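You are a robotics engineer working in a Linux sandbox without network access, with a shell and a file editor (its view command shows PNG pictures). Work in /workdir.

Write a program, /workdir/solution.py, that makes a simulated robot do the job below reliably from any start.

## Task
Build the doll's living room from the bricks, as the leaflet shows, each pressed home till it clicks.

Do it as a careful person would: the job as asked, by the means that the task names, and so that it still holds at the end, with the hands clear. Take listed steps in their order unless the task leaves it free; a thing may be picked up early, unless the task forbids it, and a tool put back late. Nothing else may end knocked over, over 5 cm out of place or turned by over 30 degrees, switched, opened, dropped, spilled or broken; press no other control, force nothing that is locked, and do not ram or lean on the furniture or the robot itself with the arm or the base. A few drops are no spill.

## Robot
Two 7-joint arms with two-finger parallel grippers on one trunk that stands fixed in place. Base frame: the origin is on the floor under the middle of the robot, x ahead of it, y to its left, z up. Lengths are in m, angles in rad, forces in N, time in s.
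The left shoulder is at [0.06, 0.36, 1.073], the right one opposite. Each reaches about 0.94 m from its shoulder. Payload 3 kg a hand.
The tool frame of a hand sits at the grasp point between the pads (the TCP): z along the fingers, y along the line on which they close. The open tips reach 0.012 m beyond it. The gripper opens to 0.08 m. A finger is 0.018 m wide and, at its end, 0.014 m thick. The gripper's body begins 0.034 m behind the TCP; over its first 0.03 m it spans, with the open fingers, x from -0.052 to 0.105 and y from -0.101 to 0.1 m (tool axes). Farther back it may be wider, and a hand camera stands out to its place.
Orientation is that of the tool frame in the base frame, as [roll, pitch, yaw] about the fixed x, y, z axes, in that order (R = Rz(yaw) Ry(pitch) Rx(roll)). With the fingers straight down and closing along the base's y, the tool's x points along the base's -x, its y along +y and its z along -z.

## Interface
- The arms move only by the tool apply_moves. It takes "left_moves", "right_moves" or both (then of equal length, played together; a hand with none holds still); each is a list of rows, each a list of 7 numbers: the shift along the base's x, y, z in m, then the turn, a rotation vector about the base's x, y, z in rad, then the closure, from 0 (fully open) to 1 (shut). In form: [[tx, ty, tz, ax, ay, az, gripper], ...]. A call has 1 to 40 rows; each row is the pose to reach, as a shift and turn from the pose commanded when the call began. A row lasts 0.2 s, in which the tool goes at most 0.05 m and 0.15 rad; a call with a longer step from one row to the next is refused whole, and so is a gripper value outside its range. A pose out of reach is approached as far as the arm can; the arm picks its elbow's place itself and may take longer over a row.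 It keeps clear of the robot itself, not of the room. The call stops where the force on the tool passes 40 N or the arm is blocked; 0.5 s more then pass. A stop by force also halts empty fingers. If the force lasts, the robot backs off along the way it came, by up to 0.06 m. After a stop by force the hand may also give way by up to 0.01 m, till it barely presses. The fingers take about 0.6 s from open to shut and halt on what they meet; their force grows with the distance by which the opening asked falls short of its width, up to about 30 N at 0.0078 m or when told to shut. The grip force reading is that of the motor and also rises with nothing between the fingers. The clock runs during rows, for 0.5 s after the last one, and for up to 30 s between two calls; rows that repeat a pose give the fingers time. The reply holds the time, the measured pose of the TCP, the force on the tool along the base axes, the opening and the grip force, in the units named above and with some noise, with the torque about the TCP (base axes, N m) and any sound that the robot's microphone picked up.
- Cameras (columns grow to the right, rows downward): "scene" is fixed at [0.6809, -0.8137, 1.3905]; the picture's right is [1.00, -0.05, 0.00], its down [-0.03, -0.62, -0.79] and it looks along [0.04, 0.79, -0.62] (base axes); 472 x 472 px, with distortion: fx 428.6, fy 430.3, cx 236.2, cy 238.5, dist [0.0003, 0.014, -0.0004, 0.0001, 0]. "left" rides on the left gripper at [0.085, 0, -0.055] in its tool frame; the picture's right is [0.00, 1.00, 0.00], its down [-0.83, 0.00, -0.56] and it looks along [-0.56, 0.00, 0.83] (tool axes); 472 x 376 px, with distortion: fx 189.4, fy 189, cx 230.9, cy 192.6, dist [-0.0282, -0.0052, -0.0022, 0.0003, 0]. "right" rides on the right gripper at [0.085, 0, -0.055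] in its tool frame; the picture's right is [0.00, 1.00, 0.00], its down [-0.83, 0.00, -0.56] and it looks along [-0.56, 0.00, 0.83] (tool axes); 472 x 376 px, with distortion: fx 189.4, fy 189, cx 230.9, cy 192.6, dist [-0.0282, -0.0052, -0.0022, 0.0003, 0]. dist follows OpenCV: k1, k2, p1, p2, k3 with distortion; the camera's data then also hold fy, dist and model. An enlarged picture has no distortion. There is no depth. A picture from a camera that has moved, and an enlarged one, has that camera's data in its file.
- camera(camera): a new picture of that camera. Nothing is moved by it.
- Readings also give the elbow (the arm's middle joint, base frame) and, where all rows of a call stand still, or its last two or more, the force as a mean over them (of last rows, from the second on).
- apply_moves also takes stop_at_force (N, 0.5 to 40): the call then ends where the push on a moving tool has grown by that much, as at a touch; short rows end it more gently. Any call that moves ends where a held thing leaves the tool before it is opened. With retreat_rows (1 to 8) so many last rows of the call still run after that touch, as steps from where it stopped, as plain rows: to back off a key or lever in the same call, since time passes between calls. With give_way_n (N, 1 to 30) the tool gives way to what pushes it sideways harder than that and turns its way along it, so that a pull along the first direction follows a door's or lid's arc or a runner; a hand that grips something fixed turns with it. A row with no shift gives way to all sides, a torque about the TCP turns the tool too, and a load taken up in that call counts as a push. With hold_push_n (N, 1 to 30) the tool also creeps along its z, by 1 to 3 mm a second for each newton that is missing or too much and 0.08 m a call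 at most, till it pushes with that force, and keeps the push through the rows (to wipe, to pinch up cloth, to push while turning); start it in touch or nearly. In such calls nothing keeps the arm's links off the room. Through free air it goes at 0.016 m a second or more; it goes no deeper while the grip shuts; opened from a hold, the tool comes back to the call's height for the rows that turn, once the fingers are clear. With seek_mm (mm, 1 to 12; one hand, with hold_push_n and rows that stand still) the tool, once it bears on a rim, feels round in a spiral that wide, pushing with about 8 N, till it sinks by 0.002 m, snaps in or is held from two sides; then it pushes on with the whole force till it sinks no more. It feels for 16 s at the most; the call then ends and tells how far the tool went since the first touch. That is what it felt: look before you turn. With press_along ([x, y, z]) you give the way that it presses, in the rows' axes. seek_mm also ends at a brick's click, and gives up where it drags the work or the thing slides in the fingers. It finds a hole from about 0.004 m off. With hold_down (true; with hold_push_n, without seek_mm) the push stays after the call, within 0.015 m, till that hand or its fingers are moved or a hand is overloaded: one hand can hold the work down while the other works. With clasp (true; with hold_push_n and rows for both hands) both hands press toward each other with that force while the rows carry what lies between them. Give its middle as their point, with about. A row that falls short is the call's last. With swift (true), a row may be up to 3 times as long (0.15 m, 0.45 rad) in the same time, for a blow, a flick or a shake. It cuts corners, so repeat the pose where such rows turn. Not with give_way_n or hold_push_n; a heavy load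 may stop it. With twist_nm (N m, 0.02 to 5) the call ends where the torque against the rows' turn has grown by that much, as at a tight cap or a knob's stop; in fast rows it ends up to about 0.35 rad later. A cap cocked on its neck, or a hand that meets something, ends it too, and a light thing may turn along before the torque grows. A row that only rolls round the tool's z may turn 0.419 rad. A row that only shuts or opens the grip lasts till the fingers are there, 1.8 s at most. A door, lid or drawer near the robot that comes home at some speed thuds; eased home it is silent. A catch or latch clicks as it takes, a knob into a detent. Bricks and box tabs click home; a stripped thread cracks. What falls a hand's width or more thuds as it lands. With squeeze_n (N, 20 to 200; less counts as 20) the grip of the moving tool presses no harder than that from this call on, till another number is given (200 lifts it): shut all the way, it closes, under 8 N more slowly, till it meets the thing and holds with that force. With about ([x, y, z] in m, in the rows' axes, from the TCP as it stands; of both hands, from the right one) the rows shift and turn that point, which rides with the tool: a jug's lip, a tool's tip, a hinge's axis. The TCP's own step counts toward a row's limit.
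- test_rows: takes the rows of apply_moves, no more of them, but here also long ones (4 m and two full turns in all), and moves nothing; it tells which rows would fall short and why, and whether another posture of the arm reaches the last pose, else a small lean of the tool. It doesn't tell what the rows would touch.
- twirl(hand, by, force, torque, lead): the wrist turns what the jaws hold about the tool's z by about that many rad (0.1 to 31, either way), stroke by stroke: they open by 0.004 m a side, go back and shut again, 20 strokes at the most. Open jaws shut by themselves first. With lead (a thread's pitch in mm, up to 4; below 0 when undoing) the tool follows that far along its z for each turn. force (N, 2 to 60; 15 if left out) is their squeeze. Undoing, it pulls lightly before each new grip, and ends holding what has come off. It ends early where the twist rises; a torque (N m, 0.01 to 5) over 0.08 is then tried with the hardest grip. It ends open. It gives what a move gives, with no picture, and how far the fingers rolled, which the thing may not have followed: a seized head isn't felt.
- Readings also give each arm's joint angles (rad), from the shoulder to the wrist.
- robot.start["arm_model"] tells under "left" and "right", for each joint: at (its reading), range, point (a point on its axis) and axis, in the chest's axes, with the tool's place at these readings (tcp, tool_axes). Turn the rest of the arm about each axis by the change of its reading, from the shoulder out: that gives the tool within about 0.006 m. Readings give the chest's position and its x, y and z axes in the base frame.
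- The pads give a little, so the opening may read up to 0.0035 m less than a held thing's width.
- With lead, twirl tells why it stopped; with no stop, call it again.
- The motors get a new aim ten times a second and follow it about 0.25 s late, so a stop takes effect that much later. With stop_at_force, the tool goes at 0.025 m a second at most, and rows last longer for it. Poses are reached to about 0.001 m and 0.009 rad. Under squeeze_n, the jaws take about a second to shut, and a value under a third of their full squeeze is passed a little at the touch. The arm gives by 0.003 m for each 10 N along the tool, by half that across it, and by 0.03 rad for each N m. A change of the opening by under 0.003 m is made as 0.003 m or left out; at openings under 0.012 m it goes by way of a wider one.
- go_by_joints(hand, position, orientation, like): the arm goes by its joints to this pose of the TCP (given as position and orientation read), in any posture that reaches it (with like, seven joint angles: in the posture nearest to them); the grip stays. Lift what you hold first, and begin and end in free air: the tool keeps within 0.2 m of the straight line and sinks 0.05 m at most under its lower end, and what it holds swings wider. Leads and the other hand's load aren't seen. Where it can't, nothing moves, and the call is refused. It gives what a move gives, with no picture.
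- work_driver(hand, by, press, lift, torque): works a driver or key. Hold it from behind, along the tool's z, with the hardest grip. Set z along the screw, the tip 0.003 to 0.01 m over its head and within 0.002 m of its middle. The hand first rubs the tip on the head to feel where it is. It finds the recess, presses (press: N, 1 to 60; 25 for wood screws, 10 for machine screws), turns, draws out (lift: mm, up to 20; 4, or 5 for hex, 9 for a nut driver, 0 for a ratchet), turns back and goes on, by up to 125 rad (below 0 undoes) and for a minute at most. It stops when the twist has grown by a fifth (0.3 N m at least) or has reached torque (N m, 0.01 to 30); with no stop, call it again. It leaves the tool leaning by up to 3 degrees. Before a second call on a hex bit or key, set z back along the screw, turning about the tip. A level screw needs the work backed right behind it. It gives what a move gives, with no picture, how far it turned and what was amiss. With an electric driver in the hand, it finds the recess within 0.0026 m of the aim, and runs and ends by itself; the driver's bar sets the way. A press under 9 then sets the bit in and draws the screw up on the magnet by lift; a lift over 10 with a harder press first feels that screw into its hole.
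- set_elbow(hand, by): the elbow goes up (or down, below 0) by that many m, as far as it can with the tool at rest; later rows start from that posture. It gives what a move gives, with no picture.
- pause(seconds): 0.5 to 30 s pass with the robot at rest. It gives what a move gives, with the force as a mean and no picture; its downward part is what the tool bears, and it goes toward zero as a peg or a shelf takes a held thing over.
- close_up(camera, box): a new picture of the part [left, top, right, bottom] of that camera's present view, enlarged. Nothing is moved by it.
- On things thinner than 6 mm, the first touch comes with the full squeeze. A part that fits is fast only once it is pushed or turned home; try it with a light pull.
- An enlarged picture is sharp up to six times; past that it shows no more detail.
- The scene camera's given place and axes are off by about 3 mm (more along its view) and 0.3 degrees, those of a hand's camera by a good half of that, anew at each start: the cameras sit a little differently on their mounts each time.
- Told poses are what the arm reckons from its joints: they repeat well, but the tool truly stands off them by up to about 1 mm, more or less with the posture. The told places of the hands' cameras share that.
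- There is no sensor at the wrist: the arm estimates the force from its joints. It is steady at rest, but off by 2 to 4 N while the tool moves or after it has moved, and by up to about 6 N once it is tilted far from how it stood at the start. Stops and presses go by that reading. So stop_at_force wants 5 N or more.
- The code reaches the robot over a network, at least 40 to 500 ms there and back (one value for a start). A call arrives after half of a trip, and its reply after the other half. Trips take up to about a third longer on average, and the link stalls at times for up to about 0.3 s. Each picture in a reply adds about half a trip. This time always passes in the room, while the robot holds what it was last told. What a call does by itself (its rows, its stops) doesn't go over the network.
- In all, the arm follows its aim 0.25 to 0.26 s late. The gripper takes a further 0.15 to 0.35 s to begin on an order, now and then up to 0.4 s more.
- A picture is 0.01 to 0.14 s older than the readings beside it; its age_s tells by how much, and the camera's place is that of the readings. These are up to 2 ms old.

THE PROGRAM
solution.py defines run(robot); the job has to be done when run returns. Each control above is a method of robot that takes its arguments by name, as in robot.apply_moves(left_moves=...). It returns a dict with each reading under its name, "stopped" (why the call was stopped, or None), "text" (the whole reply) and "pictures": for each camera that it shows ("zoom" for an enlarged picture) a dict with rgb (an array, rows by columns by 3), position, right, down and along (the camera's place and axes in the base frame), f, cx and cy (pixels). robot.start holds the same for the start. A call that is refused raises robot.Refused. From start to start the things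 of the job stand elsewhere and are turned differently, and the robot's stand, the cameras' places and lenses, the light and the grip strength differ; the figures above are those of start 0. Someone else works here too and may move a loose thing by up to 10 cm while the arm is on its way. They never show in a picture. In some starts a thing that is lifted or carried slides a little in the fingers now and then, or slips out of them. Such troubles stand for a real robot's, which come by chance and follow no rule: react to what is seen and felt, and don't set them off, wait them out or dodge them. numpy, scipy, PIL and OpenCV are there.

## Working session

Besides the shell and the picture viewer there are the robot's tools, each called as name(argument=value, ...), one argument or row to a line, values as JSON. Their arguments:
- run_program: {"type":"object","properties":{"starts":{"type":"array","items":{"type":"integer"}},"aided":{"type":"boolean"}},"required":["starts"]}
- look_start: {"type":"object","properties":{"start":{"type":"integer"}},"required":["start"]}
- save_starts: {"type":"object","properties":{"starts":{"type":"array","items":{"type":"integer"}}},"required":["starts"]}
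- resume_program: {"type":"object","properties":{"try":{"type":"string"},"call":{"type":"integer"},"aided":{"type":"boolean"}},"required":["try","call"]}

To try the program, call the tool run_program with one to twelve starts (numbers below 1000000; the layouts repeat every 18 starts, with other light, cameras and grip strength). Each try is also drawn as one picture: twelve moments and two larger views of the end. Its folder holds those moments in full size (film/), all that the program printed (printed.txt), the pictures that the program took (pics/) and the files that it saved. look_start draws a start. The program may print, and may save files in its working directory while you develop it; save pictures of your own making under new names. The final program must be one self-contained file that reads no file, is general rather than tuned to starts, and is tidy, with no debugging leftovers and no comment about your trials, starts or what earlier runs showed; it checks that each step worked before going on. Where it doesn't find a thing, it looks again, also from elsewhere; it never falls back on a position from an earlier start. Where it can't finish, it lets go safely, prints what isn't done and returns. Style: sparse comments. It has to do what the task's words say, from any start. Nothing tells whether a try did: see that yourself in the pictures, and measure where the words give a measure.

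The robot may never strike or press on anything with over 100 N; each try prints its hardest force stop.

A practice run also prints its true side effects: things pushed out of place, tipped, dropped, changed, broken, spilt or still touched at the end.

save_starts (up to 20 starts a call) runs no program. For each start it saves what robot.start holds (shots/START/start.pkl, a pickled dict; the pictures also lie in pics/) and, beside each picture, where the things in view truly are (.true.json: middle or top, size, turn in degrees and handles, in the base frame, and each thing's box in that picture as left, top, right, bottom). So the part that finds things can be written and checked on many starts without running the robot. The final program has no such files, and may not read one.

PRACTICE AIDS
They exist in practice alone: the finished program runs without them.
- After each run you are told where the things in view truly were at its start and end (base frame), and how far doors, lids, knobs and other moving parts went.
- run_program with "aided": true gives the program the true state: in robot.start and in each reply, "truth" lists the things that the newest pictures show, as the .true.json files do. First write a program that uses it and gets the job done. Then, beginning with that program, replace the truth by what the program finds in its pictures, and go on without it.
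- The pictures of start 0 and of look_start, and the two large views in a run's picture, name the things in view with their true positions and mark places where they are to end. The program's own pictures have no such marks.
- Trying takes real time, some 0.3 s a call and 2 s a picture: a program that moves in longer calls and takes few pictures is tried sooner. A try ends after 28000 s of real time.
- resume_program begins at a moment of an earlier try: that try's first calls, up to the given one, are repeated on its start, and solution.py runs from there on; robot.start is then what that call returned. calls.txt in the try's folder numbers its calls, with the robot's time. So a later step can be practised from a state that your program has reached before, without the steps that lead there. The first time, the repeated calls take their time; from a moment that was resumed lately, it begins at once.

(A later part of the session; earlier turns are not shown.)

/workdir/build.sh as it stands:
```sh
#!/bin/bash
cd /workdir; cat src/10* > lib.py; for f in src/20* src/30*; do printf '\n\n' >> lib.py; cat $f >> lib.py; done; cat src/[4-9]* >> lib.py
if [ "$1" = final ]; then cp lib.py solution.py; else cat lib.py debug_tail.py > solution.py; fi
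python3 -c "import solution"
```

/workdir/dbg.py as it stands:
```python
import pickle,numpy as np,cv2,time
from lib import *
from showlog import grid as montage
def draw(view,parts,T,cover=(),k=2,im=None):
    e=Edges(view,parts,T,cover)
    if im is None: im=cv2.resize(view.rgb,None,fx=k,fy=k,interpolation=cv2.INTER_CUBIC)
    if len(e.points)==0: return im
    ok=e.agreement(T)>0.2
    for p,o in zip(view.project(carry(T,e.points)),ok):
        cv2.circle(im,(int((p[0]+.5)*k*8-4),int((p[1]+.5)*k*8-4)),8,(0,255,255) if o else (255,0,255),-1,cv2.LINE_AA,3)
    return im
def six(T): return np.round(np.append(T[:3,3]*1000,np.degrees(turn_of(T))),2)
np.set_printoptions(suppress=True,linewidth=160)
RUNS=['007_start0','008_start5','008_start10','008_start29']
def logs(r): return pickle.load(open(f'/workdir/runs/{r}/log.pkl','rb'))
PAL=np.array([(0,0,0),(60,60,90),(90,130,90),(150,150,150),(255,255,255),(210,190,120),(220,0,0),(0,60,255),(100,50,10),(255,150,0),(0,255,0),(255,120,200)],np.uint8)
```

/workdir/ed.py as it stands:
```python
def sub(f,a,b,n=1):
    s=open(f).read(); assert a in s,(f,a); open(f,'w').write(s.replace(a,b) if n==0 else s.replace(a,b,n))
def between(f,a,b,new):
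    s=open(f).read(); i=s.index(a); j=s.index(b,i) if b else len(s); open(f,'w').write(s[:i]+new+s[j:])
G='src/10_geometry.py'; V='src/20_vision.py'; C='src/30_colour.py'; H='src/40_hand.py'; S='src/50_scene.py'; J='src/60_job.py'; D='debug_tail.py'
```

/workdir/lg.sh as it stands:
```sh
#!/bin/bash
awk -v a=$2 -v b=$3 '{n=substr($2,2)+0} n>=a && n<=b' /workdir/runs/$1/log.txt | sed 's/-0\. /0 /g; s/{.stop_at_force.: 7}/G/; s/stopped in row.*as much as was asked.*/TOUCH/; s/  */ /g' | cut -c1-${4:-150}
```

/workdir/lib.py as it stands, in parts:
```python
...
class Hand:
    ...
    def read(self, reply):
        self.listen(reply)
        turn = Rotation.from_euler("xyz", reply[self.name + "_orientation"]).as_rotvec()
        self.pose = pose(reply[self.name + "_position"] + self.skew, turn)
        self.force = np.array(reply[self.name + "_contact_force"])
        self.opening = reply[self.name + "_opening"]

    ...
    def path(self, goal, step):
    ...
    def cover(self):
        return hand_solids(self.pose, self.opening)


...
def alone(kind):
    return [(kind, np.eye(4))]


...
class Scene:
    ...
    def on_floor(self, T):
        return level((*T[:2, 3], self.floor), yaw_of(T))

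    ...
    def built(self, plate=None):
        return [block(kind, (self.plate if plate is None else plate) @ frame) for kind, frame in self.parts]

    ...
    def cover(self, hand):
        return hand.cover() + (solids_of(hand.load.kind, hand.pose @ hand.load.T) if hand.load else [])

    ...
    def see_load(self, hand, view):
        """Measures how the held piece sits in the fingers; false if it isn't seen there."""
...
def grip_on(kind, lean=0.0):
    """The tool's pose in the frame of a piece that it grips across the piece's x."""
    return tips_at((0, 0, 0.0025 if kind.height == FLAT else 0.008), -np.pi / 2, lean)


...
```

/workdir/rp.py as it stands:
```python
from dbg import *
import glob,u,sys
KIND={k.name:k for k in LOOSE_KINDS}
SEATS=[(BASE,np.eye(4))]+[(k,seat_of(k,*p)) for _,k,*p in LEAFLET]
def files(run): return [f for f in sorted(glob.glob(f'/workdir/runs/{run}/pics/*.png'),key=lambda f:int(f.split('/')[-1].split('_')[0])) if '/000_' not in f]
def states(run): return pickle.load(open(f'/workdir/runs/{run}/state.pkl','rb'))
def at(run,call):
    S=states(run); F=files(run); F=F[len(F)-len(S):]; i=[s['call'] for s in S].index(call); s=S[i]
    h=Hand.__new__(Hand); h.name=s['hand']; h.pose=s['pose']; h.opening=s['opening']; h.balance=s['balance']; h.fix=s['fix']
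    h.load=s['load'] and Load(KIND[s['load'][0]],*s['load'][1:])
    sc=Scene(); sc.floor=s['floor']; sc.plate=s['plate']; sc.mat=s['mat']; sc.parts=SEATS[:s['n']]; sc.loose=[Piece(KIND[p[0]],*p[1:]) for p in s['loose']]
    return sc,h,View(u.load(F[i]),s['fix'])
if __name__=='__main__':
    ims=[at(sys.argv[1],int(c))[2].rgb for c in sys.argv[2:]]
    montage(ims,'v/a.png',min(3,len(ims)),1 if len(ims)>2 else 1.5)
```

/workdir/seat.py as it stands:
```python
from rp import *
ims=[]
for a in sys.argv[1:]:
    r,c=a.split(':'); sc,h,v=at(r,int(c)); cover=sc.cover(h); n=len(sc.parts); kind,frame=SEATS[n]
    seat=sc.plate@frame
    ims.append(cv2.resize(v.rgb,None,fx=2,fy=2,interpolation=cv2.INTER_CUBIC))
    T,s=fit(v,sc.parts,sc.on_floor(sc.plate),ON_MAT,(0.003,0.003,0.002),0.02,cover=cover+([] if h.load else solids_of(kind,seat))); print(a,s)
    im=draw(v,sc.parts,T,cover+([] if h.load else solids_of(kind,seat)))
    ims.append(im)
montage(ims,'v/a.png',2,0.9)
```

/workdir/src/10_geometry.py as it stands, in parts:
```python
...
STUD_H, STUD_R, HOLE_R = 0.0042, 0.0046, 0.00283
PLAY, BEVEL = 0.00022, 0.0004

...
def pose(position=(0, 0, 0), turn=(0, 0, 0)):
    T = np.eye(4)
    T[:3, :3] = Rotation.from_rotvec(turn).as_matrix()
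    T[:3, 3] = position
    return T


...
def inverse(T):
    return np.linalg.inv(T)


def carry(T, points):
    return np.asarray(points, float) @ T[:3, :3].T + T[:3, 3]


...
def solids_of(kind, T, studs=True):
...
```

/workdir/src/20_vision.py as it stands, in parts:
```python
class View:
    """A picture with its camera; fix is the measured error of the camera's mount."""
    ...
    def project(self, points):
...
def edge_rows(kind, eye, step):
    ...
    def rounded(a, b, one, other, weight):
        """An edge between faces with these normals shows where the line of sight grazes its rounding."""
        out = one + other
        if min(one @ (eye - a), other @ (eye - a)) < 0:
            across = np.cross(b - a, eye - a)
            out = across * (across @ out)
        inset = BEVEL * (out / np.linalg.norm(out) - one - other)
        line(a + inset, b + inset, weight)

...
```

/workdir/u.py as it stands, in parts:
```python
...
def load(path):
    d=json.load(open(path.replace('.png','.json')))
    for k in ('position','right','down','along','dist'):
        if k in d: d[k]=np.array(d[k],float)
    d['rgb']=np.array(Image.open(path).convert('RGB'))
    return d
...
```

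```bash
cd /workdir && python3 brief.py 011_start10 011_start101 011_start102 011_start103 011_start104 011_start105 | grep -E "tile|start" | cut -c1-420 | head -36
```

```text
011_start10
#234 6 white tile R zzz [-0.14 0.31 5.56 | -0.17 -0.31 0.27] P[43.8/3 42.3/10 41.5/16 41.4/18 41.7/5 ] zS[-0.16 0.49 2.49 | 0.57 0.49 0.02]   P[46.5/1 45.9/7 43.8/13! 43.9/0 ] zS[-0.11 0.53 0.52 | 0.07 -0.05 0.04] 
#266 7 white tile R zz [-0.35 0.03 5.96 | -0.02 -0.41 0.25] P[44.0/2 43.9/11 43.8/19 43.6/2 ] zS[-0.05 0.28 4.64 | -1.95 0.36 -0.13]   P[47.2/3 46.6/12 43.7/14! 43.9/2 ] zS[-0.02 0.71 0.50 | 0.92 0.10 -0.12] 
#295 8 blue tile L zz [-0.16 0.06 6.03 | -0.00 0.05 -0.10] P[42.5/2 42.3/8 42.1/17 42.5/2 ] zS[0.23 -0.31 3.76 | 0.80 -0.44 -0.01]   P[48.0/1 47.8/7 44.7/11! 44.8/2 ] zS[0.17 0.21 0.32 | -0.85 -0.20 -0.05] 
#325 9 blue tile L zzz [-0.42 -0.30 5.77 | -0.32 -0.05 0.06] P[42.4/0 42.2/8 41.9/17 42.2/3 ] zS[0.29 0.06 3.82 | 0.59 -0.25 -0.04]   P[48.0/1 47.5/8 44.6/11! 44.7/0 ] zS[0.24 0.07 0.30 | -1.00 0.07 -0.11] 
011_start101
#188 6 white tile R z [-0.01 0.10 5.47 | 0.14 -0.15 -0.08] P[44.2/4 43.7/10 42.4/17 42.4/20 42.7/4 ] zS[-0.08 0.38 2.13 | 0.14 0.67 -0.21]   P[48.4/1 46.3/6 45.0/11 44.6/19! 44.8/2 ] zS[-0.05 0.39 0.47 | 0.18 0.14 -0.17] 
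#217 7 white tile R <<pick the grip on the white tile missed #223>> plate:0.67#226 
#226 7 white tile R(lean) <put_down #231> R zzzz [-0.15 -0.58 6.13 | 0.16 0.08 0.26] P[44.8/2 44.3/9 42.2/14 42.1/18 42.4/2 ] zS[-0.07 0.38 1.22 | 0.60 0.78 -0.29]   P[48.3/1 45.6/4 44.6/11! 44.7/2 ] zS[-0.07 0.51 0.43 | 1.10 0.08 -0.33] 
#272 8 blue tile L zz [-0.19 0.22 6.48 | -0.64 -0.76 0.32] P[42.5/3 41.8/10 41.6/16 41.5/19 41.9/1 ] zS[0.28 0.01 2.60 | -0.54 -0.54 0.09]   P[47.0/0 46.3/8 44.4/10 44.2/18! 44.4/1 ] zS[0.22 0.35 0.45 | -0.80 -0.29 -0.03] 
#304 9 blue tile L zzzzz [0.54 0.40 5.37 | -0.22 -0.57 0.20] P[43.2/0 43.1/8 43.1/16 43.0/1 ] zS[1.32 1.49 4.23 | 0.50 0.24 -0.27] <take_off #330> <<make_fast the blue tile did not go home #333>> plate:0.70#336 <put_down #336> 
#342 9 blue tile L zz [0.03 -0.26 6.64 | -0.34 -0.65 0.20] P[43.3/0 42.2/8 41.5/14 41.4/17 41.7/2 ] zS[0.24 0.19 2.05 | 0.46 -0.73 -0.14]   P[46.4/-2 45.8/4 44.3/9 43.9/17! 44.2/-1 ] zS[0.22 0.34 0.49 | -0.58 -0.16 -0.04] 
011_start102
#220 6 white tile R z [0.39 0.03 5.06 | 0.15 0.08 -0.18] P[44.5/2 43.8/10 42.5/15 42.5/17 42.8/2 ] zS[-0.08 0.39 1.99 | 0.14 0.96 -0.22]   P[48.1/1 46.1/4 45.6/10 44.7/17! 44.9/1 ] zS[-0.07 0.26 0.43 | 0.01 0.08 -0.23] 
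#249 7 white tile R zzz [0.47 -0.06 4.99 | 0.11 0.08 -0.34] P[45.5/2 44.5/8 42.4/13 42.3/19 42.7/3 ] zS[-0.06 0.32 1.17 | -0.55 0.90 -0.24]   P[47.9/0 45.3/5 44.8/10! 44.8/1 ] zS[-0.09 0.54 0.40 | 0.52 0.20 -0.23] 
#281 8 blue tile L zzzz [0.18 0.18 6.12 | 0.31 0.01 -0.24] P[43.2/2 42.4/8 41.7/15 41.6/18 42.0/2 ] zS[0.18 0.08 2.17 | -0.16 -0.95 -0.32]   P[47.6/1 46.2/6 44.0/11! 44.1/1 ] zS[0.12 0.24 0.23 | -1.05 -0.24 -0.28] 
#316 9 blue tile L zzz [0.08 0.09 5.86 | 0.13 -0.13 -0.42] P[43.5/2 42.9/9 41.6/16 41.5/20 41.9/2 ] zS[0.17 0.17 1.90 | -0.02 -0.90 0.17]   P[47.6/1 45.9/6 44.2/12! 44.3/1 ] zS[0.15 -0.05 0.23 | -0.71 -0.40 0.13] 
011_start103
#172 6 white tile R z [0.26 0.21 5.75 | -0.14 -0.10 -0.02] P[43.4/2 42.9/9 42.2/17 42.4/2 ] zS[-0.11 0.65 2.90 | -0.08 0.33 -0.11]   P[47.7/2 46.8/9 44.7/13! 44.8/3 ] zS[-0.12 0.66 0.93 | -0.01 0.23 -0.08] 
#199 7 white tile R zzz [-0.16 -0.50 6.35 | -0.02 -0.26 0.20] P[43.5/-0 43.2/7 42.3/16 42.2/17 42.6/0 ] z_seat:0.72#222 S[-0.16 0.71 2.95 | 0.25 0.47 -0.02]   P[47.3/1 46.8/9 44.6/14! 44.8/1 ] zS[-0.15 0.94 0.73 | 1.16 0.12 -0.01] 
#231 8 blue tile L zzz [0.40 -0.20 5.37 | 0.08 -0.27 -0.30] P[42.3/1 41.4/9 41.3/15 41.4/2 ] zS[0.10 0.08 3.10 | -0.62 -0.04 -0.20]   P[47.3/-0 46.7/7 43.8/10! 43.9/0 ] zS[0.05 0.47 0.41 | -0.75 -0.07 -0.16] 
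#263 9 blue tile L zz [0.12 -0.23 5.75 | 0.11 -0.21 0.51] P[42.9/0 42.1/8 41.6/16 41.8/1 ] zS[0.17 0.10 2.57 | -0.08 -0.31 0.06]   P[47.5/-1 46.4/5 44.0/9! 44.1/0 ] zS[0.13 -0.12 0.32 | -1.41 -0.16 -0.05] 
011_start104
#234 6 white tile R zz [-0.35 0.31 5.70 | 0.17 -0.02 0.13] P[44.6/2 44.2/9 41.8/12 41.7/18 42.0/1 ] zS[-0.09 0.45 1.09 | -0.03 0.77 -0.05]   P[47.4/0 44.9/4 44.6/11 44.1/18! 44.4/0 ] zS[-0.08 0.46 0.53 | 0.04 0.05 -0.02] 
#265 7 white tile R zzzzz [0.18 -0.52 5.46 | 0.29 -0.43 0.03] P[44.6/2 44.2/9 42.0/13 41.9/19 42.2/2 ] z_seat:0.74#292 S[-0.08 0.43 1.38 | 0.25 0.51 -0.36]   P[47.8/2 44.9/4 44.6/10 44.1/18! 44.3/1 ] zS[-0.03 0.65 0.47 | 0.76 -0.13 -0.39] 
#302 8 blue tile L zzzzz_load:0.74#322 <<line_up the blue tile has slid in the fingers #322>> plate:0.74#325 <put_down #325> 
#331 8 blue tile L zz_load:0.74#344 _load:0.74#344 zz [0.14 -0.46 5.53 | -0.05 -0.05 -0.29] P[43.3/2 42.6/8 42.2/15 42.2/17 42.3/2 ] zS[0.30 0.06 2.92 | -1.06 -0.50 -0.37]   P[47.6/0 47.2/8 44.6/11! 45.5/0 ] zS[0.22 0.34 0.51 | -0.74 -0.00 -0.41] 
#365 9 blue tile L plate:0.67#375 zz [-0.44 -0.09 6.39 | 0.10 -0.14 -0.41] P[43.1/2 42.6/10 42.3/18 42.5/3 ] zS[0.29 0.28 3.13 | 0.07 -0.34 -0.15]   P[47.7/1 47.6/9 44.6/13! 44.7/1 ] zS[0.32 -0.01 0.23 | -0.99 -0.33 -0.17] 
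011_start105
#202 6 white tile R zzz [-0.04 0.54 5.57 | -0.41 -0.14 0.08] P[43.8/1 43.3/8 42.4/16 42.5/1 ] zS[-0.11 0.61 2.89 | 0.18 0.68 -0.03]   P[47.1/-0 46.6/7 44.7/12! 45.7/0 ] zS[-0.08 0.65 0.86 | 0.09 0.03 0.04] 
#233 7 white tile R zzz [-0.12 -0.13 4.89 | -0.02 -0.12 -0.34] P[44.0/0 42.7/7 42.3/14 42.2/19 42.6/0 ] zS[-0.10 0.66 3.30 | 0.55 0.48 -0.17]   P[47.6/-0 47.3/8 44.6/12! 44.7/2 ] zS[-0.06 0.83 0.70 | 0.85 0.03 -0.15] 
#265 8 blue tile R zzzz [0.40 0.26 6.19 | -0.02 0.02 0.23] P[43.9/2 43.8/11 43.8/17 43.8/0 ] z_seat:0.40#289 SNone z_seat:0.39#292 SNone <<make_fast the blue tile did not go home #292>> plate:0.73#294 
#294 8 blue tile L <<pick the grip on the blue tile missed #301>> 
#304 8 blue tile L _load:0.72#312 z_load:0.69#315 z_load:0.71#317 z_load:0.74#319 z_load:0.71#321 _load:0.71#321 _load:0.66#321 z_load:0.73#323 z_load:0.69#325 {['stopped in row 4 (left hand): the force on the tool passed its limit at 40 N (the readings are from after th #326} <<line_up stopped in row 4 (left hand): the force on the tool passed its limit at 40 N (the readings are from after the stop); the commanded p
#335 8 blue tile L <<set_on the blue tile met something on the way down #345>> <put_down #348> _load:0.71#350 
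#354 8 blue tile L <<set_on the blue tile met something on the way down #364>> <put_down #367> 
```

```bash
cd /workdir && cat > t15.py <<'E'
from rp import *
ims=[]
for run,call in (('011_start103',None),('011_start104',None)):
    S=states(run)
    for n in (7,9):
        calls=[s['call'] for s in S if s['n']==n]
        held=[s['call'] for s in S if s['n']==n and s['load']]
        for c in (held[-1],calls[-1]):
            sc,h,v=at(run,c); kind,seat=SEATS[n]
            if h.load:
                sc.see_load(h,v); T=h.pose@h.load.T; cover=h.cover()+sc.built(); print(run,c,six(grip_on(kind)@h.load.T))
            else:
                P,s=fit(v,sc.parts,sc.on_floor(sc.plate),ON_MAT,(0.003,0.003,0.002),0.02,cover=h.cover()+solids_of(kind,sc.plate@seat)); T=P@seat; cover=h.cover()+sc.built(P)
            im=draw(v,alone(kind),T,cover,k=3)
            p=(v.project(carry(T,(0,0,0.003)))*3).astype(int)
            ims.append(im[max(p[1]-190,0):p[1]+190,max(p[0]-190,0):p[0]+190])
montage(ims,'v/a.png',4,1)
E
python3 t15.py
```

```text
011_start103 183 [-0.06  0.9   1.14 -0.05 -0.   -0.08]
011_start103 247 [-0.12 -0.09  1.86  0.06  0.02 -0.02]
011_start104 247 [ 0.29  0.61  0.24 -0.02 -0.    0.12]
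011_start104 348 [ 0.34 -0.1   1.26  0.04 -0.02 -0.25]
```

View /workdir/v/a.png

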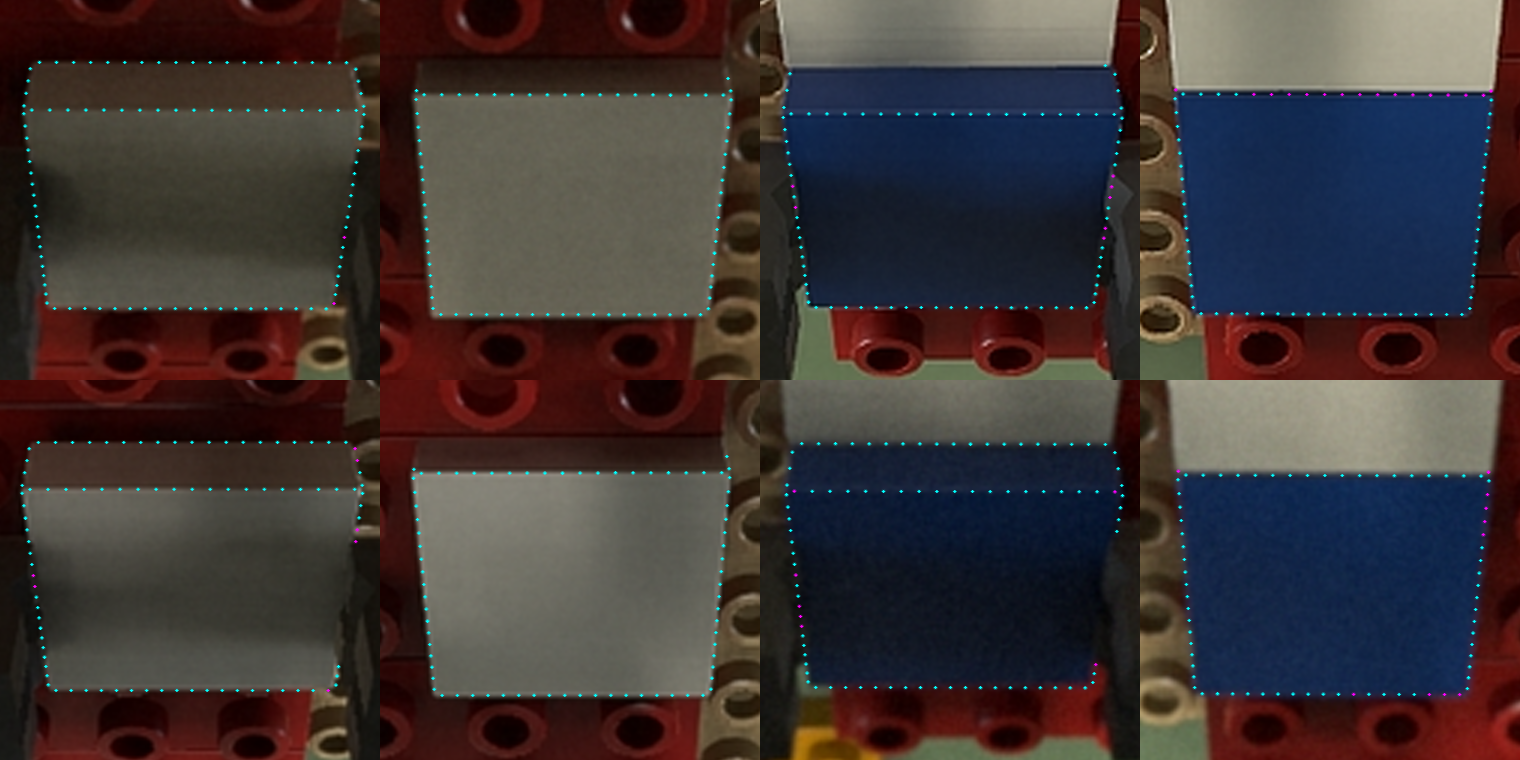

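```bash
cd /workdir && cat > t16.py <<'E'
from rp import *
import os,lib,re
RUNS=['011_start10','011_start101','011_start102','011_start103','011_start104','011_start105']
if not os.path.exists('/tmp/seated.pkl'):
    out=[]
    for run in RUNS:
        S=states(run); L=open(f'runs/{run}/log.txt').read()
        for n in range(1,20):
            calls=[s['call'] for s in S if s['n']==n]
            if calls and any(s['n']==n+1 for s in S) and (n>6 or n%2):
                sc,h,v=at(run,calls[-1]); out.append((run,sc,h,v.rgb,v.told,v.focal,v.centre))
    pickle.dump(out,open('/tmp/seated.pkl','wb'))
D=[]
for run,sc,h,rgb,told,f,ce in pickle.load(open('/tmp/seated.pkl','rb')):
    v=View(dict(rgb=rgb,position=told[:3,3],right=told[:3,0],down=told[:3,1],along=told[:3,2],f=f[0],fy=f[1],cx=ce[0],cy=ce[1]),h.fix)
    kind,seat=SEATS[len(sc.parts)]
    P,s=fit(v,sc.parts,sc.on_floor(sc.plate),(0.01,0.01,0.003,0.003,0.003,0.3),(0.003,0.003,0.002),0.02,cover=h.cover()+solids_of(kind,sc.plate@seat))
    D.append((sc,h,v,kind,P,P@seat))
for play,bev in eval(sys.argv[1]):
    lib.PLAY,lib.BEVEL=play*1e-3,bev*1e-3; res={}
    for sc,h,v,kind,P,seat in D:
        T,s=fit(v,alone(kind),seat,IN_GRIP,cover=h.cover()+[x for k,fr in sc.parts for x in solids_of(k,P@fr,False)])
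        o=six(inverse(seat)@T); e=carry(inverse(seat),v.eye); e=e[:2]/np.linalg.norm(e[:2])
        res.setdefault(kind.name,[]).append((o[:2]@e,o[2],s))
    print(play,bev,' | '.join('%s %.2f±%.2f z%.2f'%(k[:9],*np.array(r)[:,0].mean(keepdims=True),np.array(r)[:,0].std(),np.array(r)[:,1].mean()) for k,r in res.items()))
E
python3 t16.py "[(0.22,0),(0.22,0.4),(0.15,0.4),(0.1,0.4),(0.15,0.25),(0.1,0.25),(0.1,0.6),(0.05,0.6)]"
```

```text
0.22 0 red 2x3 b -0.49±0.16 z-0.40 | white til 0.20±0.20 z0.34 | blue tile 0.40±0.61 z0.57 | red 1x4 b 0.13±0.08 z0.09 | brown 2x2 -0.59±0.34 z-0.38 | white 2x2 0.16±0.22 z0.20 | orange 2x -0.15±0.05 z-0.11 | green rou -0.26±0.29 z-0.29
0.22 0.4 red 2x3 b -0.26±0.15 z-0.15 | white til 0.59±0.20 z0.76 | blue tile 0.82±0.55 z1.06 | red 1x4 b 0.20±0.16 z0.16 | brown 2x2 -0.25±0.36 z-0.04 | white 2x2 0.48±0.21 z0.53 | orange 2x -0.11±0.06 z-0.07 | green rou -0.26±0.29 z-0.29
0.15 0.4 red 2x3 b -0.46±0.13 z-0.35 | white til 0.24±0.20 z0.37 | blue tile 0.48±0.53 z0.68 | red 1x4 b 0.02±0.17 z-0.01 | brown 2x2 -0.59±0.39 z-0.37 | white 2x2 0.18±0.19 z0.24 | orange 2x -0.20±0.06 z-0.16 | green rou -0.38±0.34 z-0.41
0.1 0.4 red 2x3 b -0.59±0.16 z-0.49 | white til -0.01±0.20 z0.08 | blue tile 0.24±0.53 z0.41 | red 1x4 b -0.08±0.12 z-0.10 | brown 2x2 -0.82±0.40 z-0.59 | white 2x2 -0.04±0.17 z0.02 | orange 2x -0.26±0.07 z-0.23 | green rou -0.44±0.35 z-0.46
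0.15 0.25 red 2x3 b -0.53±0.16 z-0.44 | white til 0.08±0.23 z0.22 | blue tile 0.35±0.58 z0.54 | red 1x4 b 0.00±0.11 z-0.03 | brown 2x2 -0.71±0.38 z-0.49 | white 2x2 0.05±0.19 z0.11 | orange 2x -0.23±0.07 z-0.20 | green rou -0.38±0.34 z-0.41
0.1 0.25 red 2x3 b -0.69±0.17 z-0.59 | white til -0.07±0.18 z0.02 | blue tile 0.10±0.58 z0.21 | red 1x4 b -0.10±0.10 z-0.13 | brown 2x2 -0.95±0.40 z-0.72 | white 2x2 -0.14±0.17 z-0.09 | orange 2x -0.24±0.07 z-0.21 | green rou -0.44±0.35 z-0.46
0.1 0.6 red 2x3 b -0.48±0.14 z-0.37 | white til 0.22±0.18 z0.35 | blue tile 0.32±0.45 z0.52 | red 1x4 b -0.10±0.18 z-0.11 | brown 2x2 -0.66±0.41 z-0.44 | white 2x2 0.12±0.17 z0.18 | orange 2x -0.23±0.06 z-0.18 | green rou -0.44±0.35 z-0.46
0.05 0.6 red 2x3 b -0.63±0.14 z-0.51 | white til -0.03±0.18 z0.07 | blue tile 0.09±0.49 z0.24 | red 1x4 b -0.25±0.20 z-0.25 | brown 2x2 -0.89±0.43 z-0.67 | white 2x2 -0.09±0.16 z-0.02 | orange 2x -0.29±0.06 z-0.25 | green rou -0.51±0.39 z-0.54
```

```bash
cd /workdir && python3 - <<'E'
from ed import *
sub(G,"PLAY, BEVEL = 0.00022, 0.0004","PLAY, BEVEL = 0.0002, 0.0004")
sub(V,"inset = BEVEL * (out","inset = BEVEL * kind.studs * (out")
E
./build.sh; ./lg.sh 011_start105 280 294 150 | grep -v misfit; python3 rp.py 011_start105 282 289 292 2>&1 | tail -1
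```

```text
 466.7 #280 close_up {'camera': 'right', 'box': [102, 150, 359, 355]} 
 466.7 #280 fit see_load blue tile [-0.07 0.81 0.66 | 0.53 -0.03 0.29] 0.89
 466.7 #280 fit see_load blue tile [0.07 -0.72 -0.58 | 0.00 0.00 0.12] 0.94
 466.7 #280 see_load => True [0.13 -0.21 -0.35 | 0.00 0.00 0.51]
 466.7 #280 fit track_plate base plate [-0.05 0.06 0.28 | 0.14 0.13 -0.00] 0.94
 468.2 #281 mv r 1 [ 0. -0.8 0 ] [0. 0. 0.] -> [0.7167, -0.0584, 0.7923] F [0.5, -0.4, -1.2] o 0.0306 40.0 
 468.2 #282 close_up {'camera': 'right', 'box': [102, 150, 359, 355]} 
 468.2 #282 fit see_load blue tile [-0.07 0.73 0.58 | 0.53 -0.07 0.16] 0.91
 468.2 #282 fit see_load blue tile [-0.00 -0.68 -0.54 | 0.02 0.00 -0.13] 0.94
 468.2 #282 see_load => True [0.05 -0.16 -0.31 | 0.02 0.00 0.39]
 468.2 #282 fit track_plate base plate [-0.07 -0.22 0.53 | 0.13 0.14 0.02] 0.92
 468.2 #282 line_up => off [0.40 0.26 6.19 | -0.02 0.02 0.23]
 468.2 #282 press (np.float64(0.0033906665602266126), 18)
 470.4 #283 mv r 4 [ 0. 0. -3.4] [ 0. 0. -0.] -> [0.7168, -0.0581, 0.7897] F [0.6, 0.1, 2.1] o 0.0306 39.4 
 472.1 #284 mv r 5 [-0.9 -0.4 -5.1] [0. 0. 0.] -> [0.7168, -0.0581, 0.7896] F [-1.8, -0.4, 10.8] o 0.0306 39.5 
 473.6 #285 mv r 4 [-0.7 -0.3 -3.8] [ 0. 0. -0.] -> [0.7168, -0.0581, 0.7896] F [-1.4, -0.7, 16.7] o 0.0306 39.9 
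 475.3 #286 mv r 5 [1.8 1.1 9.7] [0. 0. 0.] -> [0.7168, -0.058, 0.7896] F [0.6, 0.1, 0.4] o 0.0306 40.3 
 475.3 #286 press => None
 476.8 #287 mv r 3 [0. 0. 0.] [ 0. 0. -0.] -> [0.7168, -0.058, 0.7896] F [0.6, 0.1, -0.4] o 0.0397 0.0 
 476.8 #287 make_fast 
 478.2 #288 mv r 4 [ 0. 0. 26.2] [ 0. 0. -0.] -> [0.7165, -0.0582, 0.8156] F [0.7, 0.4, -1.6] o 0.0397 0.1 
 478.2 #289 close_up {'camera': 'right', 'box': [118, 128, 341, 306]} 
 478.2 #289 fit see_seat base plate [-0.07 0.21 0.40 | 0.10 0.13 0.02] 0.91
 478.2 #289 fit see_seat blue tile [-0.07 0.30 0.57 | -0.03 -0.12 -0.19] 0.40
 478.2 #289 see_seat => None
 480.6 #290 mv r 4 [ 0. 0. 20.2] [0. 0. 0.] -> [0.7172, -0.0581, 0.8359] F [1.8, 0.3, -0.7] o 0.0397 0.0 
 482.7 #291 mv r 7 [-0.4 0.2 -0.1] [ 0.1 0.2 -39.9] -> [0.7167, -0.058, 0.8354] F [-0.2, -0.4, -1.4] o 0.0397 0.0 
 482.7 #292 close_up {'camera': 'right', 'box': [131, 120, 329, 278]} 
 482.7 #292 fit see_seat base plate [-0.00 0.16 -0.28 | 0.07 0.13 -0.08] 0.87
 482.7 #292 fit see_seat blue tile [-0.19 -0.26 0.11 | -0.05 -0.05 -0.09] 0.39
 482.7 #292 see_seat => None
 482.7 #292 SETBACK in make_fast the blue tile did not go home
 482.7 #292 recover 
 486.0 #293 mv r 6 [ 0. 0. 60.6] [ 0. 0 -0.] -> [0.7166, -0.0579, 0.8961] F [-0.3, -0.5, 0.3] o 0.0397 0.0 
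 486.0 #293 take_stock 
 486.0 #294 camera {'camera': 'right'} 
 486.0 #294 fit track_plate base plate [0.11 -0.51 -0.45 | 0.00 0.04 0.08] 0.73
 486.0 #294 identify => white tile 612 201 4 z 0.0 d 21.2 0.22
 486.0 #294 identify => white 2x2 brick 617 104 7 z -0.0 d 18.2 0.20
 486.0 #294 identify => red 1x4 brick 663 203 2 z -0.0 d 1.0 0.50
 486.0 #294 identify => blue tile 722 -63 75 z -0.0 d 3.2 0.50
 486.0 #294 identify => red 1x4 brick 659 289 2 z -0.0 d 2.9 0.52
 486.0 #294 add ======== 8 blue tile [32.00 -48.00 25.60 | 0.00 0.00 0.00]
 486.0 #294 pick left [797.81 232.26 745.86 | 0.00 0.00 89.94] cost 0.23 final True gap 0.048 heading -0 tilt 0
```

View /workdir/v/a.png

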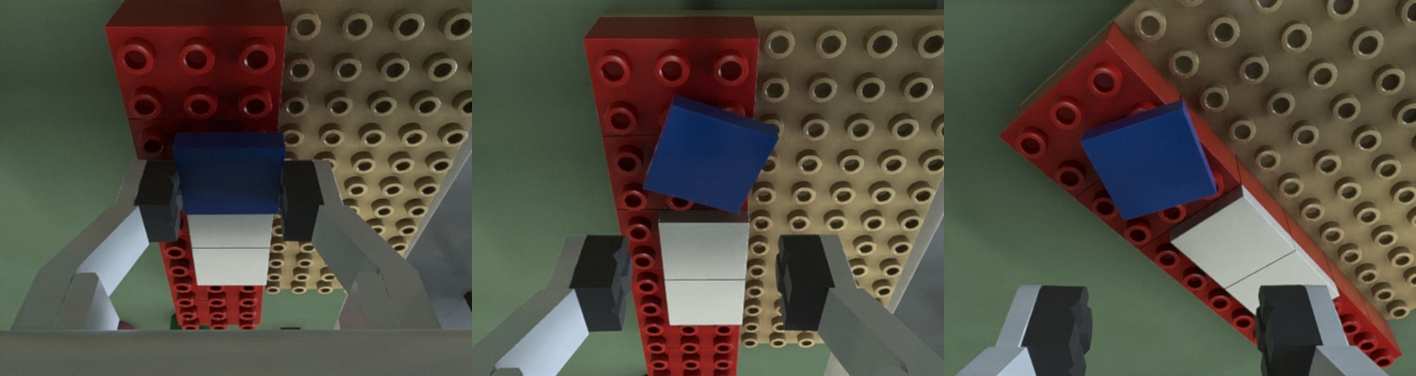

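```bash
cd /workdir && ./lg.sh 011_start105 295 304 150 | grep -v -E "misfit|identify => [^b]"; ./lg.sh 011_start101 217 226 150 | grep -v -E "misfit|identify => [^w]"; grep -h "mount" runs/011_*/log.txt; ./lg.sh 011_start101 643 649 150| grep -v -E "misfit|identify"; ./lg.sh 011_start105 298 298 0 >/dev/null; python3 - <<'E'
from rp import *
print([s['call'] for s in states('011_start105') if 294<s['call']<305],[s['call'] for s in states('011_start101') if 216<s['call']<228])
E
```

```text
 491.6 #295 mv r 12 [-116.7 -362.1 89.2] [-0.1 -0.1 0 ] -> [0.5995, -0.4203, 0.9853] F [0.9, -0.2, 0.2] o 0.0795 0.1 
 494.8 #296 mv l 13 [ 197.5 -188.1 -170.2] [ 0. 0. 87.3] -> [0.7986, 0.2318, 0.8138] F [-0.8, -0.6, -1.3] o 0.0477 0.0 
 494.8 #297 camera {'camera': 'left'} 
 494.8 #297 identify => blue tile 799 231 0 z 0.3 d 0.1 1.00
 497.4 #298 mv l 4 [ 1.6 -0.6 -25.8] [0 0. 0.1] -> [0.8007, 0.2317, 0.7888] F [0.3, 0.7, -1.2] o 0.0477 0.1 
 499.7 #299 mv l 8 [ -0.5 -0.5 -29.7] [ 0. 0 0.] -> [0.8003, 0.2305, 0.7591] F [1.6, 0.7, -1.9] o 0.0477 0.0 G 
 501.6 #300 mv l 3 [0. 0. 0.] [0 0. 0.] -> [0.8002, 0.2306, 0.7591] F [1.6, 0.8, -1.8] o 0.0 29.5 
 503.7 #301 mv l 3 [0. 0. 0.] [0 0. 0.] -> [0.8002, 0.2305, 0.7591] F [1.6, 0.8, -1.9] o 0.047 0.0 
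 503.7 #301 SETBACK in pick the grip on the blue tile missed
 503.7 #301 recover 
 505.4 #302 mv l 5 [ 0. 0. 41.2] [ 0. 0 0.] -> [0.8001, 0.2314, 0.8003] F [0.1, -0.1, 0.0] o 0.047 0.0 
 507.5 #303 mv l 7 [ 0. 0. 94.] [ 0. 0 0.] -> [0.8001, 0.2315, 0.8941] F [0.1, 0.2, -0.8] o 0.047 0.0 
 507.5 #303 take_stock 
 507.5 #304 camera {'camera': 'left'} 
 507.5 #304 fit track_plate base plate [-1.69 -2.27 -0.02 | 0.00 -0.01 -0.51] 0.83
 507.5 #304 identify => blue tile 807 288 10 z -0.0 d 1.0 0.92
 507.5 #304 identify => blue tile 805 232 5 z 0.0 d 5.8 0.18
 507.5 #304 add ======== 8 blue tile [32.00 -48.00 25.60 | 0.00 0.00 0.00]
 507.5 #304 pick left [807.03 288.04 745.50 | 0.00 0.00 99.59] cost 0.18 final True gap 0.048 heading 10 tilt 0
 366.9 #217 close_up {'camera': 'right', 'box': [118, 127, 341, 305]} 
 366.9 #217 fit see_seat base plate [-0.35 -0.33 -0.06 | -0.05 -0.03 0.00] 0.95
 366.9 #217 fit see_seat white tile [-0.05 0.39 0.47 | 0.18 0.14 -0.17] 1.00
 366.9 #217 see_seat => [-0.05 0.39 0.47 | 0.18 0.14 -0.17]
 366.9 #217 add ======== 7 white tile [32.00 -16.00 25.60 | 0.00 0.00 0.00]
 366.9 #217 pick right [802.28 -266.33 745.95 | -0.00 -0.00 -97.25] cost 0.22 final True gap 0.048 heading 173 tilt 0
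 371.3 #218 mv r 14 [ 67.8 -308.1 -0.6] [ 0. 0. 89.6] -> [0.8021, -0.2657, 0.8158] F [-0.2, 0.2, 0.9] o 0.0479 0.0 
 371.3 #219 camera {'camera': 'right'} 
 371.3 #219 identify => white 2x2 brick 680 -230 90 z 0.1 d 10.0 0.66
 371.3 #219 identify => white tile 803 -266 83 z 0.1 d 0.7 0.89
 374.2 #220 mv r 4 [ 0.3 -0.2 -26. ] [0 0. 0.1] -> [0.8024, -0.266, 0.79] F [0.3, -0.1, 0.3] o 0.0479 0.0 
 376.5 #221 mv r 8 [ 0. 0.1 -29.1] [ 0. 0 -0.] -> [0.8026, -0.266, 0.7614] F [-1.6, -1.1, 0.1] o 0.0479 0.1 G 
 378.5 #222 mv r 3 [0. 0. 0.] [ 0. 0 -0.] -> [0.8026, -0.2661, 0.7612] F [-0.3, -0.5, 0.3] o 0.0 27.0 
 380.1 #223 mv r 3 [0. 0. 0.] [0 0 -0.] -> [0.8026, -0.2662, 0.7612] F [-0.3, -0.3, 0.4] o 0.0472 0.0 
 380.1 #223 SETBACK in pick the grip on the white tile missed
 380.1 #223 recover 
 381.8 #224 mv r 5 [ 0. 0. 41.] [ 0. 0. -0.] -> [0.8025, -0.2656, 0.8022] F [-0.4, -0.4, -0.2] o 0.0472 0.0 
 383.8 #225 mv r 7 [ 0. 0. 94.] [0. 0. 0.] -> [0.8027, -0.2663, 0.8961] F [0.4, 0.8, -0.2] o 0.0472 0.0 
 383.8 #225 take_stock 
 383.8 #226 camera {'camera': 'right'} 
 383.8 #226 fit track_plate base plate [0.52 1.22 -1.23 | -0.02 -0.09 -0.06] 0.67
 383.8 #226 identify => white 2x2 brick 585 -227 78 z -0.0 d 1.6 0.21
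 383.8 #226 identify => white 2x2 brick 680 -230 1 z -0.1 d 19.6 0.72
 383.8 #226 identify => white tile 887 -309 85 z -0.0 d 0.0 1.00
 383.8 #226 identify => white tile 803 -266 86 z 0.0 d 0.2 0.16
 383.8 #226 add ======== 7 white tile [32.00 -16.00 25.60 | 0.00 0.00 0.00]
 383.8 #226 pick right [887.45 -308.86 745.90 | -0.00 -0.00 -95.29] cost 3.92 final False gap 0.048 heading 175 tilt 22
  77.3 #28     mount [1.39 0.38 1.61 | -0.14 0.08 0.05] 0.77 floor 0.7468
 107.7 #39     mount [1.73 -0.43 -2.50 | 0.03 -0.03 -0.04] 1.18 floor 0.7448
  58.8 #27     mount [-0.80 -0.42 0.37 | 0.20 -0.04 -0.01] 1.87 floor 0.7463
  84.7 #38     mount [0.45 -1.11 -0.46 | -0.19 0.14 0.09] 1.04 floor 0.7459
  56.0 #26     mount [-0.45 1.18 2.82 | -0.02 0.20 0.14] 1.11 floor 0.7465
  80.8 #37     mount [-0.17 -0.74 -2.66 | 0.07 -0.12 -0.08] 1.29 floor 0.7461
  60.6 #28     mount [-0.68 0.11 -0.14 | -0.09 0.03 0.02] 1.41 floor 0.7466
  85.7 #39     mount [-1.79 0.83 -0.28 | 0.05 0.02 0.03] 0.61 floor 0.7454
  42.1 #18     mount [-1.48 0.81 -2.14 | 0.23 -0.02 0.00] 0.85 floor 0.7469
  89.9 #41     mount [-0.12 1.75 -0.11 | -0.06 -0.11 -0.08] 0.73 floor 0.7460
  67.1 #28     mount [0.45 1.14 3.08 | 0.19 -0.13 -0.09] 1.01 floor 0.7469
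  93.6 #39     mount [2.11 1.84 -1.73 | 0.11 0.09 0.04] 2.04 floor 0.7455
1004.5 #643 mv l 13 [-47.5 426. -0.9] [-0.1 0. 4. ] -> [0.7013, 0.4155, 0.8207] F [-0.1, -0.2, 0.0] o 0.0317 0.0 
1004.5 #644 camera {'camera': 'left'} 
1007.1 #645 mv l 4 [ 0.5 -1.8 -32.1] [0 0 -0.1] -> [0.7018, 0.4137, 0.7874] F [-0.7, 0.9, -0.9] o 0.0317 0.0 
1009.1 #646 mv l 7 [ 0 0 -22.2] [0 0 0.] -> [0.7015, 0.4135, 0.7663] F [0.5, 1.3, -1.2] o 0.0317 0.1 G 
1010.8 #647 mv l 3 [0. 0. 0.] [ 0. 0. -0.] -> [0.7015, 0.4134, 0.7663] F [0.4, 1.3, -1.2] o 0.0148 35.1 ['heard: pop']
1010.8 #647 set_on 
1012.6 #648 mv l 6 [ 0. 0. 60.7] [0 0. -0.] -> [0.7015, 0.4138, 0.8265] F [1.0, 1.7, -1.6] o 0.0148 35.0 
1015.7 #649 mv l 12 [ 53.5 -358.7 0.5] [ 0.1 0. -4.5] -> [0.7553, 0.0551, 0.8267] F [0.0, 1.5, 0.0] o 0.0148 35.3 
[297, 304] [217, 219, 226]cut: invalid decreasing range
Try 'cut --help' for more information.
```

```bash
cd /workdir && grep -l "pop" runs/*/log.txt; grep -h -o "heard: [a-z, ]*" runs/*/log.txt | sort | uniq -c; ./lg.sh 011_start101 635 642 150 | grep -v misfit; cat > t17.py <<'E'
from rp import *
run='011_start101'; S=states(run); ims=[]
for s in S:
    if 640<s['call']<760:
        sc,h,v=at(run,s['call'])
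        if v.dist.any(): continue
        kind,seat=SEATS[11]; parts=[p for p in sc.parts if p is not SEATS[11]]
        P,sp=fit(v,parts,sc.on_floor(sc.plate),(0.01,0.01,0.003,0.003,0.003,0.3),(0.003,0.003,0.002),0.02,cover=sc.cover(h)+solids_of(kind,sc.plate@seat))
        T,st=fit(v,alone(kind),P@seat,(0.002,0.002,0.004,0.05,0.05,0.05),cover=sc.cover(h)+[x for k,fr in parts for x in solids_of(k,P@fr,False)])
        print(s['call'],s['n'],s['hand'],'%.2f %.2f'%(sp,st),six(inverse(P@seat)@T))
E
python3 t17.py | awk 'NR%2==1'
```

```text
runs/011_start101/log.txt
    129 heard: click
      2 heard: pop
 989.9 #635 close_up {'camera': 'left', 'box': [100, 150, 362, 359]} 
 989.9 #635 fit see_load red 1x4 brick [-0.09 -0.04 -0.07 | 0.19 0.19 -0.05] 0.88
 989.9 #635 fit see_load red 1x4 brick [0.07 -0.09 -0.02 | 0.03 0.02 -0.06] 0.86
 989.9 #635 see_load => True [0.16 0.03 0.56 | 0.12 0.17 0.14]
 989.9 #635 fit track_plate base plate [-0.88 0.01 0.24 | 0.00 0.04 -0.08] 0.93
 989.9 #635 line_up => off [0.57 0.29 5.59 | -0.49 -1.65 0.67]
 989.9 #635 press (np.float64(0.002786962766693019), 35)
 991.8 #636 mv l 4 [ 0. 0. -2.8] [0 0. 0.] -> [0.7488, -0.0097, 0.794] F [0.7, 1.3, -0.5] o 0.0148 35.2 
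 993.6 #637 mv l 5 [-0.9 0.5 -5.1] [0 0. 0.] -> [0.7488, -0.0095, 0.7932] F [-0.5, 1.9, 6.3] o 0.0148 35.1 
 995.3 #638 mv l 5 [-0.9 0.5 -5.1] [0 0. 0.] -> [0.749, -0.0098, 0.7906] F [0.0, 0.7, 8.6] o 0.0148 35.6 ['heard: click']
 996.7 #639 mv l 4 [ 1.4 -1.9 7.6] [0 0. 0.] -> [0.7483, -0.0102, 0.7906] F [0.9, 2.5, -1.5] o 0.0148 34.9 
 996.7 #639 press => None
 998.2 #640 mv l 3 [0. 0. 0.] [0 0. 0.] -> [0.7483, -0.0102, 0.7908] F [0.3, 2.2, -1.3] o 0.0238 0.1 
 998.2 #640 make_fast 
 999.6 #641 mv l 4 [ 0. 0. 30.2] [0 0. 0.] -> [0.7485, -0.0106, 0.8214] F [0.6, 0.4, -1.2] o 0.0238 0.0 
 999.6 #642 close_up {'camera': 'left', 'box': [117, 125, 343, 304]} 
 999.6 #642 fit see_seat base plate [-3.93 -0.46 0.31 | 0.06 0.03 -0.29] 0.83
 999.6 #642 fit see_seat red 1x4 brick [-0.28 0.29 0.50 | 0.20 1.46 0.10] 0.86
 999.6 #642 see_seat => [-0.28 0.29 0.50 | 0.20 1.46 0.10]
 999.6 #642 add ======== 11 red 1x4 brick [56.00 32.00 25.60 | 0.00 0.00 0.00]
 999.6 #642 pick left [700.39 416.02 746.15 | 0.00 0.00 -2.31] cost 0.01 final True gap 0.032 heading -92 tilt 0
642 11 left 0.83 0.87 [-0.23  0.56  0.73  0.28  1.43  0.11]
655 12 left 0.90 0.92 [ 0.25 -0.26 -0.01  0.42  0.01  0.08]
665 12 left 0.79 0.86 [-0.47  0.43  0.49  0.15  2.41  0.25]
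690 13 left 0.91 0.00 [ 0.  0.  0. -0.  0. -0.]
710 14 right 0.92 0.97 [ 0.24  0.01  0.23 -0.15  0.66 -0.07]
714 14 right 0.92 0.91 [ 0.27  0.13  0.2  -0.14  0.65 -0.06]
725 14 right 0.81 0.80 [ 0.44  0.41 -0.01  0.03  0.15 -0.07]
747 15 right 0.93 0.00 [ 0.  0.  0. -0. -0.  0.]
751 15 right 0.95 0.00 [ 0. -0.  0. -0. -0. -0.]
```

```bash
cd /workdir && grep -n "pop" runs/011_start101/log.txt | cut -c1-170; grep -n -i "pop" runs/011_start101/calls.txt runs/011_start101/printed.txt; ./lg.sh 011_start101 650 665 150 | grep -v -E "misfit|fit see_load"; python3 seat.py 011_start101:642 011_start101:665
```

```text
1417:1010.8 #647   mv l 3 [0. 0. 0.] [ 0.  0. -0.] -> [0.7015, 0.4134, 0.7663] F [0.4, 1.3, -1.2] o 0.0148 35.1  ['heard: pop']
1686:1192.4 #759   mv r 7 [ 3.5  1.3 16.7] [ 0. -0. -0.] -> [0.686, -0.0217, 0.7878] F [0.0, 1.3, -2.8] o 0.031 34.8  ['heard: pop']
1015.7 #650 camera {'camera': 'left'} 
1015.7 #650 see_load => True [-0.15 -0.72 -1.87 | -0.01 0.01 -0.10]
1015.7 #650 fit track_plate base plate [-0.50 -0.31 -0.49 | 0.11 -0.02 -0.10] 0.77
1017.8 #651 mv l 1 [-0.5 1.3 2. ] [ 0. -0.1 0 ] -> [0.755, 0.0564, 0.8291] F [0.1, 0.1, -0.7] o 0.0148 35.4 
1020.2 #652 mv l 9 [ -0.2 0 -31.1] [ 0. 0. -0.] -> [0.7542, 0.0565, 0.7979] F [0.8, 0.0, -0.4] o 0.0148 35.0 G 
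1020.2 #653 close_up {'camera': 'left', 'box': [102, 150, 358, 354]} 
1020.2 #653 see_load => True [-0.18 0.85 -0.60 | 0.05 0.03 -0.15]
1020.2 #653 fit track_plate base plate [0.41 0.21 0.60 | 0.03 -0.01 0.17] 0.88
1022.4 #654 mv l 4 [-2.1 -3. 0 ] [0 0. -0.] -> [0.7525, 0.0532, 0.7978] F [0.3, 1.1, -0.7] o 0.0148 35.1 
1022.4 #655 close_up {'camera': 'left', 'box': [100, 148, 360, 356]} 
1022.4 #655 see_load => True [0.12 0.89 -0.62 | 0.11 0.07 0.55]
1022.4 #655 fit track_plate base plate [-0.01 -0.05 0.52 | 0.03 0.01 -0.02] 0.89
1023.9 #656 mv l 1 [-0.8 0. 0. ] [0 0. -0.] -> [0.7513, 0.0534, 0.7979] F [0.1, 0.6, -0.5] o 0.0148 35.0 
1023.9 #657 close_up {'camera': 'left', 'box': [101, 148, 361, 356]} 
1023.9 #657 see_load => True [0.12 0.92 -0.64 | 0.15 0.09 0.57]
1023.9 #657 fit track_plate base plate [-0.88 -0.32 0.31 | 0.04 0.00 0.22] 0.88
1023.9 #657 line_up => off [0.24 0.05 6.04 | -0.58 -1.76 0.40]
1023.9 #657 press (np.float64(0.0032354552893643852), 35)
1026.1 #658 mv l 4 [ 0. 0. -3.2] [0 0. -0.] -> [0.7516, 0.0533, 0.7953] F [0.1, 1.4, 1.4] o 0.0148 35.0 
1027.7 #659 mv l 5 [-1. 0.4 -5.1] [0 0. -0.] -> [0.7515, 0.0534, 0.7948] F [-1.0, 1.4, 8.7] o 0.0148 35.4 
1029.4 #660 mv l 5 [-1. 0.4 -5.1] [0 0. -0.] -> [0.7514, 0.0534, 0.7921] F [2.3, 1.3, 10.8] o 0.0148 35.2 
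1031.0 #661 mv l 5 [-1. 0.4 -5.1] [0 0. -0.] -> [0.7514, 0.0533, 0.7919] F [1.0, 1.2, 18.5] o 0.0148 35.3 ['heard: click']
1032.8 #662 mv l 6 [ 3. -1.4 12.6] [0 0 -0.] -> [0.7514, 0.0534, 0.7919] F [0.7, 1.4, 0.6] o 0.0148 35.5 
1032.8 #662 press => None
1034.3 #663 mv l 3 [0. 0. 0.] [0 0 0.] -> [0.7514, 0.0533, 0.7919] F [0.5, 1.4, 0.2] o 0.0238 0.0 
1034.3 #663 make_fast 
1035.7 #664 mv l 4 [ 0. 0. 29.3] [0 0. 0.] -> [0.7516, 0.0534, 0.8211] F [0.2, 0.3, -1.5] o 0.0238 0.1 
1035.7 #665 close_up {'camera': 'left', 'box': [116, 126, 342, 306]} 
1035.7 #665 fit see_seat base plate [0.06 0.82 0.53 | 0.10 -0.04 0.03] 0.90
1035.7 #665 fit see_seat red 1x4 brick [-0.29 -0.07 -0.14 | -0.04 0.08 0.06] 0.98
1035.7 #665 see_seat => [-0.29 -0.07 -0.14 | -0.04 0.08 0.06]
1035.7 #665 add ======== 12 red 2x3 brick [40.00 80.00 25.60 | 0.00 0.00 0.00]
1035.7 #665 pick left [898.34 410.29 745.59 | -0.00 -0.00 -94.12] cost 4.80 final False gap 0.056 heading -184 tilt 22
011_start101:642 0.8307688305573956
011_start101:665 0.9002170616362354
```

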